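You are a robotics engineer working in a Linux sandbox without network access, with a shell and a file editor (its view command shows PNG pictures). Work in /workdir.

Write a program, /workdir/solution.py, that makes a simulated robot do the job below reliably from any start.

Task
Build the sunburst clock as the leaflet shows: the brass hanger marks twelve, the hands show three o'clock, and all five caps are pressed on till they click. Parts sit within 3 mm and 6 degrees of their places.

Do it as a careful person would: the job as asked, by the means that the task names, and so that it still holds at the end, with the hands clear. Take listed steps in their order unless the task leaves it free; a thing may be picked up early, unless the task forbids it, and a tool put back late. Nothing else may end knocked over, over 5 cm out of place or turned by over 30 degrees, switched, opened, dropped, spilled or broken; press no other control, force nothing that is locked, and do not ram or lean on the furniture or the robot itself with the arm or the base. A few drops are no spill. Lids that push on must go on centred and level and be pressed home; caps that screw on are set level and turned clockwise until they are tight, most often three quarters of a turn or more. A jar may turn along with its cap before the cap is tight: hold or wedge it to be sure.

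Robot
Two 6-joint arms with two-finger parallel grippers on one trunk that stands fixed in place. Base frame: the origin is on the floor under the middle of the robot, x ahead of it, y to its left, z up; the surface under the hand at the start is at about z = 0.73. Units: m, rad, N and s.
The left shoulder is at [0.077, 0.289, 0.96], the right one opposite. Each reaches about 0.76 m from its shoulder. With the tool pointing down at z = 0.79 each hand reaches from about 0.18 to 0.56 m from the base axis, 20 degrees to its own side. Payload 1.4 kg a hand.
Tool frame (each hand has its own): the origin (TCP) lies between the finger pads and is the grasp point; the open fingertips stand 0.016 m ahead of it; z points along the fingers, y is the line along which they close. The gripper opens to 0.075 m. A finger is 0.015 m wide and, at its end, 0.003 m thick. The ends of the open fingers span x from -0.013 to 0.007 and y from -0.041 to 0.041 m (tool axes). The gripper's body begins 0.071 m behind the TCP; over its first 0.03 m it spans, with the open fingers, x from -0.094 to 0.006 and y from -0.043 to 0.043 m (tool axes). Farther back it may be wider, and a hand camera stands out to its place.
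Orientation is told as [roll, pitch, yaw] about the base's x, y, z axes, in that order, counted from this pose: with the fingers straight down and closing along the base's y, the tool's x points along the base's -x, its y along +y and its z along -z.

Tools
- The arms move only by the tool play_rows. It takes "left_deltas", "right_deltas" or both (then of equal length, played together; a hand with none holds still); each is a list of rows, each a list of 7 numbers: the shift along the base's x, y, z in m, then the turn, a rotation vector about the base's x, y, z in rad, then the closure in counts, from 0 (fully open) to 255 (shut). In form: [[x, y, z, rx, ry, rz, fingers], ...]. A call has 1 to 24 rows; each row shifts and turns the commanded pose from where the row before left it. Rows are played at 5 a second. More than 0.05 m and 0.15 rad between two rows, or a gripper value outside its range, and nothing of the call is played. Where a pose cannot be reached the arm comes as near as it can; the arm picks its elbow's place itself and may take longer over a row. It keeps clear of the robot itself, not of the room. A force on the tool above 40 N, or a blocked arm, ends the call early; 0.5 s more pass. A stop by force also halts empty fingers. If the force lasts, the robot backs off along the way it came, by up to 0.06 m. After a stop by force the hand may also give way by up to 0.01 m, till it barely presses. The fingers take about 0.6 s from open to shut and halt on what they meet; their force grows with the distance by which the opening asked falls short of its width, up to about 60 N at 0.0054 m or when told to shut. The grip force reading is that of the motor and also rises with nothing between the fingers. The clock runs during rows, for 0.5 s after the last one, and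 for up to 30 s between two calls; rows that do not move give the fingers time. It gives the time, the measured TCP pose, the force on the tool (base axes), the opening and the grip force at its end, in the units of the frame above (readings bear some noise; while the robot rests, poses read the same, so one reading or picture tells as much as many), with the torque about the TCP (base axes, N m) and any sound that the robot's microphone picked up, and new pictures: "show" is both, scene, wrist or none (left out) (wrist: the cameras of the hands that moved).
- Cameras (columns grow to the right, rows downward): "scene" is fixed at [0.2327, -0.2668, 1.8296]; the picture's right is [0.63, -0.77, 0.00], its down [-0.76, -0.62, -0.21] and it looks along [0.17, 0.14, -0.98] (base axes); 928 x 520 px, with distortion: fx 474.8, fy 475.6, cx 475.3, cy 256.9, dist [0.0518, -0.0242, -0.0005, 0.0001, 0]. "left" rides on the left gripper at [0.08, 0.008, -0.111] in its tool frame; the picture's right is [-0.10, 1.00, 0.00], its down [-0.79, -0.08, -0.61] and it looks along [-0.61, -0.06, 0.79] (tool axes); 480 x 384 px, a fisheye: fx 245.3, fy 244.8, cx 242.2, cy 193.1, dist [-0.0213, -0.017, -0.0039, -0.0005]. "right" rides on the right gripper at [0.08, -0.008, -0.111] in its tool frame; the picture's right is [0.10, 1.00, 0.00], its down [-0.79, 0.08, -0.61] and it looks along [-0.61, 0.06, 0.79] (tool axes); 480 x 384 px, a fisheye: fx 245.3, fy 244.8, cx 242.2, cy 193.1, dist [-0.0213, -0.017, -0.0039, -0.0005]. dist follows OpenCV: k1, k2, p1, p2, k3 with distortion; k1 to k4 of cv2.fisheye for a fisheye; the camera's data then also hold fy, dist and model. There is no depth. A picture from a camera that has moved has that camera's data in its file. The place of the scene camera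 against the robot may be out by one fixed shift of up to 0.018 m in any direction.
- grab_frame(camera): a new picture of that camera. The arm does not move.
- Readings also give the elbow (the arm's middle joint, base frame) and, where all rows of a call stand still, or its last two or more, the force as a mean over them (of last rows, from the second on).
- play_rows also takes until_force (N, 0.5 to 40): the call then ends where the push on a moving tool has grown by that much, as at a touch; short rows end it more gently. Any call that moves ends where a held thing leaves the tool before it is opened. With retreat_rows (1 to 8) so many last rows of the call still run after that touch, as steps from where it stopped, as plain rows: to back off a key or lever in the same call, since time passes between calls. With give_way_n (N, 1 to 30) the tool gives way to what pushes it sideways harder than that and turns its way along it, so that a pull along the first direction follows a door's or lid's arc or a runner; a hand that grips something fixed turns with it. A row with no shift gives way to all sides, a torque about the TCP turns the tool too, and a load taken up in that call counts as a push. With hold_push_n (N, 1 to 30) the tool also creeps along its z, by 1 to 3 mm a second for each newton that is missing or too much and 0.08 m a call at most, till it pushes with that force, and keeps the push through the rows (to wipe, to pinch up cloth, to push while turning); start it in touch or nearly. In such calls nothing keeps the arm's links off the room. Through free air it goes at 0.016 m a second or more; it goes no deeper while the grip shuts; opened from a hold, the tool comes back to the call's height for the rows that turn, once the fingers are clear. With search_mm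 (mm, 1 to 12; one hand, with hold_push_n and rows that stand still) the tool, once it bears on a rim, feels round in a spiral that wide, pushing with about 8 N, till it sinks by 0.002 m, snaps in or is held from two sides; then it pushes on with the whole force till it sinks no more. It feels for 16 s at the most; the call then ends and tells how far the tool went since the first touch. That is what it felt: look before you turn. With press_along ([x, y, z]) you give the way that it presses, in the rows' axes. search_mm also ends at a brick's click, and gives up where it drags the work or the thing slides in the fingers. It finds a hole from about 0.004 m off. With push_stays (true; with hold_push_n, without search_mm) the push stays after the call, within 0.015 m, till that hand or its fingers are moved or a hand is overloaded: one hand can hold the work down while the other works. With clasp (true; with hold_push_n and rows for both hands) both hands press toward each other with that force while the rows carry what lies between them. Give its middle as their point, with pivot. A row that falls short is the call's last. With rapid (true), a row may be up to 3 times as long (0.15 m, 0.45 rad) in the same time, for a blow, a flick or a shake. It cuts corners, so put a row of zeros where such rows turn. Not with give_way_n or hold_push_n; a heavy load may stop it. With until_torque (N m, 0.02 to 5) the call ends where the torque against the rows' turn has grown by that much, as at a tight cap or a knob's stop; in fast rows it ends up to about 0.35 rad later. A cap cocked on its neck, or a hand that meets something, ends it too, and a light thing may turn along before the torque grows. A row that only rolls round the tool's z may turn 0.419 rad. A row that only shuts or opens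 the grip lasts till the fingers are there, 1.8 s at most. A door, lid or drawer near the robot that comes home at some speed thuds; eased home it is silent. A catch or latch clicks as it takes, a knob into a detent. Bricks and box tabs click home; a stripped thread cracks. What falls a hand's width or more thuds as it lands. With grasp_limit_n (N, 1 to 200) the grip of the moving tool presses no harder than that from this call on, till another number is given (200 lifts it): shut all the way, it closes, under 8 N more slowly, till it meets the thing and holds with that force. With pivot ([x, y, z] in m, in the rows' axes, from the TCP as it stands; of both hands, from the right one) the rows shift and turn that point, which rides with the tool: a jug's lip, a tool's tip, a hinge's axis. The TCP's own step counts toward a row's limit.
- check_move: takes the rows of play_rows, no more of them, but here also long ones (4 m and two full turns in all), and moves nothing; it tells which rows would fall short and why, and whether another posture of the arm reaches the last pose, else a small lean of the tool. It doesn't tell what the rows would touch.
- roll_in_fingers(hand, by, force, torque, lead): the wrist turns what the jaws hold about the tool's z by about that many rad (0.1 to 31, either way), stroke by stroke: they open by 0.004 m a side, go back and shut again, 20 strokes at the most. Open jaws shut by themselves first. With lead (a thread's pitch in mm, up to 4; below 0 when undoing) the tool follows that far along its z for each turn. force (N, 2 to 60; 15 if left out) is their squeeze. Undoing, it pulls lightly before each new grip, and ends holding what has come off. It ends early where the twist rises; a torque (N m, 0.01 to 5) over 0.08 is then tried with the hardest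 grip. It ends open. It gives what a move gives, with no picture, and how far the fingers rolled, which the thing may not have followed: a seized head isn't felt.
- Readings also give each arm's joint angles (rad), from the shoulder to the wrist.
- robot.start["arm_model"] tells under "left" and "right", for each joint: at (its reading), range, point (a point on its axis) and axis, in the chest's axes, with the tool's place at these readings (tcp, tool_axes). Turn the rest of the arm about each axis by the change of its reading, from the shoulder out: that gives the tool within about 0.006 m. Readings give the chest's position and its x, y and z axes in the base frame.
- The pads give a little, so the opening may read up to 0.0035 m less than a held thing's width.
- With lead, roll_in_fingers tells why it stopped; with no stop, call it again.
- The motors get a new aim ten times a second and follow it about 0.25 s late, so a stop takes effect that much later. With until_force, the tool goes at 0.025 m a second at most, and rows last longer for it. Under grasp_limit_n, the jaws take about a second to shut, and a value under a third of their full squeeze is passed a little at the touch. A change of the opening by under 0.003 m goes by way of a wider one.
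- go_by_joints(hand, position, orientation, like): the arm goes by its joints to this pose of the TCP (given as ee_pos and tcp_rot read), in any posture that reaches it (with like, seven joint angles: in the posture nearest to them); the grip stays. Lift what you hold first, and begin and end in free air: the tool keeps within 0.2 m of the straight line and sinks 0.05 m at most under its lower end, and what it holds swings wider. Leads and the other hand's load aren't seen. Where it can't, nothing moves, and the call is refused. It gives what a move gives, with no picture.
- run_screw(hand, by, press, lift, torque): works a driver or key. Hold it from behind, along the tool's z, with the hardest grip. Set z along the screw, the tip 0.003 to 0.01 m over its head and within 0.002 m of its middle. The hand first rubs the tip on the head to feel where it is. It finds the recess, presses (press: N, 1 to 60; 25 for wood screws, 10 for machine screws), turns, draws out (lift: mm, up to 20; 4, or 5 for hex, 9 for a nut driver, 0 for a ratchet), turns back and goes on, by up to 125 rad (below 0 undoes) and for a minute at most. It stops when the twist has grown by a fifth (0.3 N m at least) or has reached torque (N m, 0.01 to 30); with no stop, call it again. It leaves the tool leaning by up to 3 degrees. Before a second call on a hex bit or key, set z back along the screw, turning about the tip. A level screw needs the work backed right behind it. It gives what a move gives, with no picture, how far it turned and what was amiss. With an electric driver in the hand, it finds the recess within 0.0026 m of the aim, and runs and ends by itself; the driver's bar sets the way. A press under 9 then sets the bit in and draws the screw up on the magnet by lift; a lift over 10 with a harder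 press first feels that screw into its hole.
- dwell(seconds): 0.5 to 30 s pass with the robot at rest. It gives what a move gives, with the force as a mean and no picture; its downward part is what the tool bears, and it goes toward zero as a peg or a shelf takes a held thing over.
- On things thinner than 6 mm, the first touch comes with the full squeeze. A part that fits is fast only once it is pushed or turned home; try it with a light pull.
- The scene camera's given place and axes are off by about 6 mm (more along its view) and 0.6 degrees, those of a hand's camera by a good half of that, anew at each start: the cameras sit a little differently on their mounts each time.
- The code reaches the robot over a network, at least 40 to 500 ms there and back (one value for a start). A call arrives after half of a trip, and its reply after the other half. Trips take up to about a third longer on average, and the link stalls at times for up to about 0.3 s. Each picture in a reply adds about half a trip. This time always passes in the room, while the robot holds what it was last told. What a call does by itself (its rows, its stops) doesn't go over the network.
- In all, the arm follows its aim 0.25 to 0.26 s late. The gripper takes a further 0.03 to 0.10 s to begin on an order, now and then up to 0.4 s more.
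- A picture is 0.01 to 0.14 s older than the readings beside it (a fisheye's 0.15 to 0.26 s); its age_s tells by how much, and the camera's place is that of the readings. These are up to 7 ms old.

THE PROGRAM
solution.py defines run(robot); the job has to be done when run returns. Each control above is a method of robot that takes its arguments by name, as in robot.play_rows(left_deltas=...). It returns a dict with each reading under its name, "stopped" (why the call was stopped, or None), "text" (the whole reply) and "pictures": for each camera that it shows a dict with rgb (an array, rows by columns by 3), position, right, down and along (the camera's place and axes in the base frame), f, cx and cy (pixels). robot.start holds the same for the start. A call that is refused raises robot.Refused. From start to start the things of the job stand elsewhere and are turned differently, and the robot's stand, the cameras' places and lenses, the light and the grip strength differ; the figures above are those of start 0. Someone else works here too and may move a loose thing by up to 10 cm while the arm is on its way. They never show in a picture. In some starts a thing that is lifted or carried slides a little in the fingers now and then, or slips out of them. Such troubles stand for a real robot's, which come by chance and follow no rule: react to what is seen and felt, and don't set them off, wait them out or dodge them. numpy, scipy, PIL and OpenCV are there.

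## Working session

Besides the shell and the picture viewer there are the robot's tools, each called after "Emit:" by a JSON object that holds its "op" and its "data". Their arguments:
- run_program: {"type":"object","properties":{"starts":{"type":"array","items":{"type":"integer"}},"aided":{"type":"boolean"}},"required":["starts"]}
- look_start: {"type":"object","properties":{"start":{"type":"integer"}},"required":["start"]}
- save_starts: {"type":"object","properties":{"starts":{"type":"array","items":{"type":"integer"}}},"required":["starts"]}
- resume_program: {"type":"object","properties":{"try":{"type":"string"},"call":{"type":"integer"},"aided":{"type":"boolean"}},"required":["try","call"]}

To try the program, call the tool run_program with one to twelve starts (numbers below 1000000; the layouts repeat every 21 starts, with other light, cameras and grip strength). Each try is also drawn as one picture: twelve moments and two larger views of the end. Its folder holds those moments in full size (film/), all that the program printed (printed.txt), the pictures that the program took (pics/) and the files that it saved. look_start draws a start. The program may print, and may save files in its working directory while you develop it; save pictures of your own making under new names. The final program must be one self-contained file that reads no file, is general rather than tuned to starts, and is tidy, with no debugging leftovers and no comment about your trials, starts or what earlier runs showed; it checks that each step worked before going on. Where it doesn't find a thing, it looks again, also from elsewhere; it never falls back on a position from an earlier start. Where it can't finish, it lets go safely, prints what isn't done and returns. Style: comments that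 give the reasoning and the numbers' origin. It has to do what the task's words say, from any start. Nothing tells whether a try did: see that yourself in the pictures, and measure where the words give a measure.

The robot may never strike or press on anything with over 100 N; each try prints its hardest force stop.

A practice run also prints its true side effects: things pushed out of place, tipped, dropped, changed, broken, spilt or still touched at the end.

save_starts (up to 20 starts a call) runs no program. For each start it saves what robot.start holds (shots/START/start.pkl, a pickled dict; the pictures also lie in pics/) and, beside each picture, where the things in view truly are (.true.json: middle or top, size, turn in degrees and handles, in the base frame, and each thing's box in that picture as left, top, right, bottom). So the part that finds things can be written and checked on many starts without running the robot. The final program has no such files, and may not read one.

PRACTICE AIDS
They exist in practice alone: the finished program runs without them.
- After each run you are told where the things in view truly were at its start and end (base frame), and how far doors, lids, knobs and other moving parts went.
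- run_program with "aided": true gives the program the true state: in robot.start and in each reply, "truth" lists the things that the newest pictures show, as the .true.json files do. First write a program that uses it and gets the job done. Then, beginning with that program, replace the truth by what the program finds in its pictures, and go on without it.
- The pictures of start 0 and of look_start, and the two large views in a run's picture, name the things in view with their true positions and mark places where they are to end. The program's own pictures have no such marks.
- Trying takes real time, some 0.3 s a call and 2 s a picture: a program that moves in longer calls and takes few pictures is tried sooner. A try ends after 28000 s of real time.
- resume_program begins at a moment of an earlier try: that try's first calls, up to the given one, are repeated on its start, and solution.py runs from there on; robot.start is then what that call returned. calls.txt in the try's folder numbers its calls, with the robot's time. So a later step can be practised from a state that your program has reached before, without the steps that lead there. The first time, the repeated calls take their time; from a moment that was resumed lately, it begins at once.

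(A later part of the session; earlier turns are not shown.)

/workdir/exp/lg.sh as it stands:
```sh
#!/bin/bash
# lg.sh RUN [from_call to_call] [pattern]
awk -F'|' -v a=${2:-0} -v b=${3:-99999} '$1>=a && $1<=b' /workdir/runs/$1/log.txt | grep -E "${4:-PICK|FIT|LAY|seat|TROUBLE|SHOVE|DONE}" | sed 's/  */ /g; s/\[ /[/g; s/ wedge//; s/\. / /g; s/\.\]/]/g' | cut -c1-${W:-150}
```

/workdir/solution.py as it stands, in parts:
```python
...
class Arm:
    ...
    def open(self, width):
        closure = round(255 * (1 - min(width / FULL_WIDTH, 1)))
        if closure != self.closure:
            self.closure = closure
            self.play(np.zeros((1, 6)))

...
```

Emit:
{"op": "run_program", "data": {"starts": [4,25,6,10,12], "aided": true}}

```text
start 4: the program ran to its end; ended at 205 s after 86 calls; force stops 0; side effects: none; picture: runs/029_start4/film.png
truly, at the start (base frame, m): padauk clock wedge middle [0.648, 0.117, 0.742], turned 146.0 degrees; maple clock wedge middle [0.409, -0.458, 0.746], turned -125.0 degrees; walnut clock wedge middle [0.667, -0.033, 0.737], turned 89.0 degrees; padauk clock wedge middle [0.676, -0.478, 0.737], turned -49.0 degrees; maple clock wedge middle [0.464, -0.014, 0.746], turned -15.0 degrees; walnut clock wedge middle [0.273, -0.527, 0.737], turned 59.0 degrees; padauk clock wedge middle [0.317, 0.068, 0.746], turned 17.0 degrees; maple clock wedge middle [0.267, -0.358, 0.737], turned -79.0 degrees; walnut clock wedge middle [0.297, 0.208, 0.74], turned -64.0 degrees; padauk clock wedge middle [0.415, -0.627, 0.742], turned 69.0 degrees; maple clock wedge middle [0.483, 0.072, 0.746], turned 0.0 degrees; walnut clock wedge middle [0.483, -0.368, 0.746], turned 180.0 degrees; clock rosette middle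 [0.65, -0.145, 0.735], turned -172.0 degrees; short hour hand middle [0.565, -0.418, 0.75], turned -90.0 degrees; long minute hand middle [0.597, -0.518, 0.75], turned -90.0 degrees; brass clock cap middle [0.379, 0.223, 0.736], turned 131.0 degrees
truly, at the end (base frame, m): padauk clock wedge middle [0.648, 0.117, 0.742], turned 146.0 degrees; maple clock wedge middle [0.409, -0.458, 0.746], turned -125.0 degrees; walnut clock wedge middle [0.388, -0.01, 0.746], turned 120.0 degrees; padauk clock wedge middle [0.676, -0.478, 0.737], turned -49.0 degrees; maple clock wedge middle [0.464, -0.014, 0.746], turned -15.0 degrees; walnut clock wedge middle [0.273, -0.527, 0.737], turned 59.0 degrees; padauk clock wedge middle [0.317, 0.068, 0.746], turned 17.0 degrees; maple clock wedge middle [0.267, -0.358, 0.737], turned -79.0 degrees; walnut clock wedge middle [0.297, 0.208, 0.74], turned -64.0 degrees; padauk clock wedge middle [0.415, -0.627, 0.742], turned 69.0 degrees; maple clock wedge middle [0.483, 0.072, 0.746], turned 0.0 degrees; walnut clock wedge middle [0.483, -0.368, 0.746], turned 180.0 degrees; clock rosette middle [0.65, -0.145, 0.735], turned -172.0 degrees; short hour hand middle [0.565, -0.418, 0.75], turned -90.0 degrees; brass clock cap middle [0.379, 0.223, 0.736], turned 131.0 degrees; brass clock cap middle [0.599, 0.199, 0.745], turned -154.0 degrees
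cpu 35

start 25: the program ran to its end; ended at 298 s after 147 calls; force stops 0; side effects: none; picture: runs/029_start25/film.png
truly, at the start (base frame, m): padauk clock wedge middle [0.648, 0.117, 0.742], turned 146.0 degrees; maple clock wedge middle [0.409, -0.458, 0.746], turned -125.0 degrees; walnut clock wedge middle [0.667, -0.033, 0.737], turned 89.0 degrees; padauk clock wedge middle [0.676, -0.478, 0.737], turned -49.0 degrees; maple clock wedge middle [0.464, -0.014, 0.746], turned -15.0 degrees; walnut clock wedge middle [0.273, -0.527, 0.737], turned 59.0 degrees; padauk clock wedge middle [0.317, 0.068, 0.746], turned 17.0 degrees; maple clock wedge middle [0.267, -0.358, 0.737], turned -79.0 degrees; walnut clock wedge middle [0.297, 0.208, 0.74], turned -64.0 degrees; padauk clock wedge middle [0.415, -0.627, 0.742], turned 69.0 degrees; maple clock wedge middle [0.483, 0.072, 0.746], turned 0.0 degrees; walnut clock wedge middle [0.483, -0.368, 0.746], turned 180.0 degrees; clock rosette middle [0.65, -0.145, 0.735], turned -172.0 degrees; short hour hand middle [0.565, -0.418, 0.75], turned -90.0 degrees; long minute hand middle [0.597, -0.518, 0.75], turned -90.0 degrees; brass clock cap middle [0.379, 0.223, 0.736], turned 131.0 degrees
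truly, at the end (base frame, m): padauk clock wedge middle [0.648, 0.117, 0.742], turned 146.0 degrees; maple clock wedge middle [0.409, -0.458, 0.746], turned -125.0 degrees; walnut clock wedge middle [0.377, -0.007, 0.746], turned 91.0 degrees; padauk clock wedge middle [0.375, -0.377, 0.746], turned -60.0 degrees; maple clock wedge middle [0.464, -0.014, 0.746], turned -15.0 degrees; walnut clock wedge middle [0.273, -0.527, 0.737], turned 59.0 degrees; padauk clock wedge middle [0.317, 0.068, 0.746], turned 17.0 degrees; maple clock wedge middle [0.267, -0.358, 0.737], turned -79.0 degrees; walnut clock wedge middle [0.297, 0.208, 0.74], turned -64.0 degrees; padauk clock wedge middle [0.415, -0.627, 0.742], turned 69.0 degrees; maple clock wedge middle [0.483, 0.072, 0.746], turned 0.0 degrees; walnut clock wedge middle [0.483, -0.368, 0.746], turned 180.0 degrees; clock rosette middle [0.65, -0.145, 0.735], turned -172.0 degrees; short hour hand middle [0.565, -0.418, 0.75], turned -90.0 degrees; long minute hand middle [0.597, -0.518, 0.75], turned -90.0 degrees; brass clock cap middle [0.379, 0.223, 0.736], turned 131.0 degrees
cpu 49

start 6: the program ran to its end; ended at 310 s after 133 calls; force stops 0; side effects: none; picture: runs/029_start6/film.png
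truly, at the start (base frame, m): padauk clock wedge middle [0.483, -0.012, 0.746], turned 180.0 degrees; maple clock wedge middle [0.357, -0.552, 0.746], turned 102.0 degrees; walnut clock wedge middle [0.293, -0.16, 0.737], turned 124.0 degrees; padauk clock wedge middle [0.668, -0.556, 0.737], turned -106.0 degrees; maple clock wedge middle [0.652, 0.124, 0.74], turned -98.0 degrees; walnut clock wedge middle [0.297, -0.448, 0.742], turned -151.0 degrees; padauk clock wedge middle [0.377, 0.072, 0.746], turned 180.0 degrees; maple clock wedge middle [0.466, -0.472, 0.746], turned -115.0 degrees; walnut clock wedge middle [0.377, 0.156, 0.746], turned 0.0 degrees; padauk clock wedge middle [0.429, -0.657, 0.737], turned -159.0 degrees; maple clock wedge middle [0.522, 0.122, 0.746], turned 135.0 degrees; walnut clock wedge middle [0.483, -0.368, 0.746], turned 180.0 degrees; clock rosette middle [0.674, -0.194, 0.735], turned 18.0 degrees; short hour hand middle [0.565, -0.418, 0.75], turned -90.0 degrees; long minute hand middle [0.597, -0.518, 0.75], turned -90.0 degrees; brass clock cap middle [0.332, 0.237, 0.736], turned 21.0 degrees
truly, at the end (base frame, m): padauk clock wedge middle [0.483, -0.012, 0.746], turned 180.0 degrees; maple clock wedge middle [0.357, -0.552, 0.746], turned 102.0 degrees; walnut clock wedge middle [0.293, -0.16, 0.737], turned 124.0 degrees; padauk clock wedge middle [0.315, -0.644, 0.737], turned -179.0 degrees; maple clock wedge middle [0.372, -0.011, 0.746], turned 91.0 degrees; walnut clock wedge middle [0.297, -0.449, 0.742], turned -151.0 degrees; padauk clock wedge middle [0.377, 0.072, 0.746], turned 180.0 degrees; maple clock wedge middle [0.466, -0.472, 0.746], turned -115.0 degrees; walnut clock wedge middle [0.377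, 0.156, 0.746], turned 0.0 degrees; padauk clock wedge middle [0.429, -0.657, 0.737], turned -159.0 degrees; maple clock wedge middle [0.53, 0.026, 0.746], turned 125.0 degrees; walnut clock wedge middle [0.483, -0.368, 0.746], turned 180.0 degrees; clock rosette middle [0.674, -0.194, 0.735], turned 18.0 degrees; short hour hand middle [0.565, -0.418, 0.75], turned -90.0 degrees; long minute hand middle [0.597, -0.518, 0.75], turned -90.0 degrees; brass clock cap middle [0.332, 0.237, 0.736], turned 21.0 degrees
cpu 63

start 10: the program ran to its end; ended at 207 s after 93 calls; force stops 0; side effects: none; picture: runs/029_start10/film.png
truly, at the start (base frame, m): padauk clock wedge middle [0.679, 0.027, 0.737], turned -58.0 degrees; maple clock wedge middle [0.379, -0.747, 0.737], turned -18.0 degrees; walnut clock wedge middle [0.328, -0.105, 0.746], turned 103.0 degrees; padauk clock wedge middle [0.483, -0.552, 0.746], turned 0.0 degrees; maple clock wedge middle [0.483, 0.056, 0.746], turned 180.0 degrees; walnut clock wedge middle [0.281, -0.37, 0.737], turned 84.0 degrees; padauk clock wedge middle [0.316, -0.017, 0.744], turned 178.0 degrees; maple clock wedge middle [0.349, -0.646, 0.746], turned -160.0 degrees; walnut clock wedge middle [0.408, 0.19, 0.737], turned 167.0 degrees; padauk clock wedge middle [0.377, -0.552, 0.746], turned 180.0 degrees; maple clock wedge middle [0.51, -0.054, 0.746], turned 164.0 degrees; walnut clock wedge middle [0.483, -0.468, 0.746], turned 180.0 degrees; clock rosette middle [0.594, -0.139, 0.744], turned -4.0 degrees; short hour hand middle [0.565, -0.518, 0.75], turned -90.0 degrees; long minute hand middle [0.597, -0.618, 0.75], turned -90.0 degrees; brass clock cap middle [0.659, -0.094, 0.736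], turned 159.0 degrees
truly, at the end (base frame, m): padauk clock wedge middle [0.419, -0.076, 0.746], turned -91.0 degrees; maple clock wedge middle [0.379, -0.747, 0.737], turned -18.0 degrees; walnut clock wedge middle [0.328, -0.105, 0.746], turned 103.0 degrees; padauk clock wedge middle [0.483, -0.552, 0.746], turned 0.0 degrees; maple clock wedge middle [0.483, 0.056, 0.746], turned 180.0 degrees; walnut clock wedge middle [0.281, -0.37, 0.737], turned 84.0 degrees; padauk clock wedge middle [0.316, -0.017, 0.744], turned 178.0 degrees; maple clock wedge middle [0.349, -0.646, 0.746], turned -160.0 degrees; padauk clock wedge middle [0.377, -0.552, 0.746], turned 180.0 degrees; maple clock wedge middle [0.51, -0.054, 0.746], turned 164.0 degrees; walnut clock wedge middle [0.483, -0.468, 0.746], turned 180.0 degrees; clock rosette middle [0.594, -0.139, 0.744], turned -4.0 degrees; short hour hand middle [0.565, -0.518, 0.75], turned -90.0 degrees; long minute hand middle [0.597, -0.618, 0.75], turned -90.0 degrees; brass clock cap middle [0.659, -0.094, 0.736], turned 159.0 degrees; brass clock cap middle [0.407, 0.066, 0.745], turned 155.0 degrees
cpu 39

start 12: the program ran to its end; ended at 318 s after 127 calls; force stops 0; side effects: none; picture: runs/029_start12/film.png
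truly, at the start (base frame, m): padauk clock wedge middle [0.48, 0.248, 0.737], turned -12.0 degrees; maple clock wedge middle [0.36, -0.621, 0.746], turned -39.0 degrees; walnut clock wedge middle [0.455, -0.061, 0.746], turned 151.0 degrees; padauk clock wedge middle [0.655, -0.572, 0.737], turned -94.0 degrees; maple clock wedge middle [0.678, 0.047, 0.737], turned -85.0 degrees; walnut clock wedge middle [0.377, -0.418, 0.746], turned 0.0 degrees; padauk clock wedge middle [0.285, -0.034, 0.737], turned 74.0 degrees; maple clock wedge middle [0.478, -0.66, 0.743], turned -117.0 degrees; walnut clock wedge middle [0.335, 0.142, 0.746], turned -114.0 degrees; padauk clock wedge middle [0.377, -0.502, 0.746], turned 180.0 degrees; maple clock wedge middle [0.485, 0.076, 0.746], turned -3.0 degrees; walnut clock wedge middle [0.646, -0.456, 0.74], turned 95.0 degrees; clock rosette middle [0.67, -0.084, 0.735], turned 95.0 degrees; short hour hand middle [0.565, -0.468, 0.75], turned -90.0 degrees; long minute hand middle [0.597, -0.568, 0.75], turned -90.0 degrees; brass clock cap middle [0.62, -0.021, 0.745], turned -16.0 degrees
truly, at the end (base frame, m): padauk clock wedge middle [0.48, 0.248, 0.737], turned -12.0 degrees; maple clock wedge middle [0.36, -0.621, 0.746], turned -39.0 degrees; walnut clock wedge middle [0.455, -0.061, 0.746], turned 151.0 degrees; padauk clock wedge middle [0.661, -0.499, 0.737], turned -65.0 degrees; maple clock wedge middle [0.678, 0.047, 0.737], turned -85.0 degrees; walnut clock wedge middle [0.377, -0.418, 0.746], turned 0.0 degrees; padauk clock wedge middle [0.285, -0.034, 0.737], turned 74.0 degrees; maple clock wedge middle [0.478, -0.66, 0.743], turned -117.0 degrees; walnut clock wedge middle [0.335, 0.142, 0.746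], turned -114.0 degrees; padauk clock wedge middle [0.377, -0.502, 0.746], turned 180.0 degrees; maple clock wedge middle [0.485, 0.076, 0.746], turned -3.0 degrees; walnut clock wedge middle [0.511, -0.42, 0.746], turned 89.0 degrees; clock rosette middle [0.67, -0.084, 0.735], turned 95.0 degrees; short hour hand middle [0.565, -0.468, 0.75], turned -90.0 degrees; long minute hand middle [0.597, -0.568, 0.75], turned -90.0 degrees; brass clock cap middle [0.62, -0.021, 0.745], turned -16.0 degrees
cpu 65
```

```bash
cd /workdir && cat exp/final.sh && exp/final.sh && wc solution.py && grep -n "DBG\|trace(\|snap(\|open(" solution.py | head; python3 -c "import ast;ast.parse(open('/workdir/solution.py').read())"; head -60 solution.py
```

```text
#!/bin/bash
# builds the clean solution.py
cd /workdir; cat src/[0-9]*.py | grep -v '#DBG$' > solution.py; python3 -c "import ast;ast.parse(open('solution.py').read())"; grep -n "trace(\|snap(\|DBG" solution.py; wc -l solution.py
2175 solution.py
  2175  15631 121942 solution.py
1208:    def open(self, width):
1787:            arm.open(plan.opening)
1789:        arm.open(plan.opening)
1834:        arm.open(max(self.load.opening, arm.width + 10 * MM))
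1926:        arm.open(0)
1943:        arm.open(50 * MM)
1991:            arm.open(0)
2004:        arm.open(0)
2096:            arm.open(arm.width + 4.5 * MM)
2104:                arm.open(load.width)
"""Builds the sunburst clock in the leaflet's order: padauk, maple and walnut wedges, four caps, rosette, hands, last cap.

The arms' readings are millimetres and degrees off, while a hole is only about half a millimetre wider than its pin.
So every move is guided by the hand cameras: models of the board, the base and the parts are fitted to the edges in the
pictures, and the same fits calibrate the arms. Each part is looked at before it is gripped, measured in the fingers,
and seen, felt or heard to be in its place. After any trouble the job goes on from a fresh look.
"""

from collections import namedtuple
from contextlib import suppress
from itertools import product

import cv2
import numpy as np
from scipy.optimize import least_squares
from scipy.spatial import ConvexHull
from scipy.spatial.transform import Rotation

MM = 0.001
DEG = np.pi / 180


# ---------------------------------------------------------------- rigid motions (4 x 4, or stacks of them)

def spin(axis, angle):
    angle = np.asarray(angle, float)
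    T = np.zeros(angle.shape + (4, 4)) + np.eye(4)
    i, j = (axis + 1) % 3, (axis + 2) % 3
    T[..., i, i] = T[..., j, j] = np.cos(angle)
    T[..., j, i] = np.sin(angle)
    T[..., i, j] = -np.sin(angle)
    return T


def rx(angle):
    return spin(0, angle)


def ry(angle):
    return spin(1, angle)


def rz(angle):
    return spin(2, angle)


def shift(x=0.0, y=0.0, z=0.0):
    xyz = np.stack(np.broadcast_arrays(x, y, z), -1)
    T = np.zeros(xyz.shape[:-1] + (4, 4)) + np.eye(4)
    T[..., :3, 3] = xyz
    return T


def inverse(T):
    return np.linalg.inv(T)


def apply(T, points):
    return points @ np.swapaxes(T[..., :3, :3], -1, -2) + T[..., None, :3, 3] if np.ndim(points) > 1 \
        else T[..., :3, :3] @ points + T[..., :3, 3]
```

```bash
cd /workdir && W=170 exp/lg.sh 029_start12 0 999 "PICK|SHOVE|TROUB|RISK|FETCH" | head -50
```

```text
46|90 RISK 10.28
46|90 SHOVE walnut [655 -432.7 737.9] right risk 10.28 cost -0.08 [-71.8 62.2 0 ]
58|136 RISK 0.27
58|136 PICK walnut [588.1 -381.7 745.1] right cost 4.27 risk 0.27 lean 0.0 turn 0.0 z 1.5 w 46.0 60.0
73|163 FETCHED
73|163 RISK 9.91
73|163 SHOVE padauk [665.4 -567.8 735.7] right risk 9.91 cost 5.52 [37.5 10.8 37.9] [-31.6 45 0 ]
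81|186 RISK 7.92
81|186 SHOVE padauk [693.1 -566.9 736.1] right risk 7.92 cost 1.33 [-29.8 46.3 0 ]
88|209 RISK 1.34
88|209 PICK padauk [666.1 -523.8 736.8] right cost 5.34 risk 1.34 lean 45.0 turn 0.0 z 1.5 w 43.0 57.0
97|227 TROUBLE the right arm: stopped in row 1 (right hand): the held thing left the tool; the commanded pose is now the measured one
102|234 RISK 2.89
102|234 PICK padauk [667.1 -526.2 736.1] right cost 6.89 risk 2.89 lean 45.0 turn 0.0 z 1.5 w 43.0 57.0
105|238 RISK 7.72
105|238 SHOVE padauk [661.8 -530.5 736.7] right risk 7.72 cost 3.14 [11.5 27.7 0 ]
109|256 RISK 7.95
109|256 SHOVE padauk [689.7 -584.8 735.8] right risk 7.95 cost 2.07 [-24.5 70.9 0 ]
111|268 RISK inf
111|268 SHOVE padauk [702 -585.2 737.4] right risk inf cost 5.02 [-35.3 93.5 0 ] [11.8 6 12.6]
119|295 RISK 7.74
119|295 SHOVE padauk [657.8 -492 737 ] right risk 7.74 cost 2.21 [12 5.6 12.6]
```

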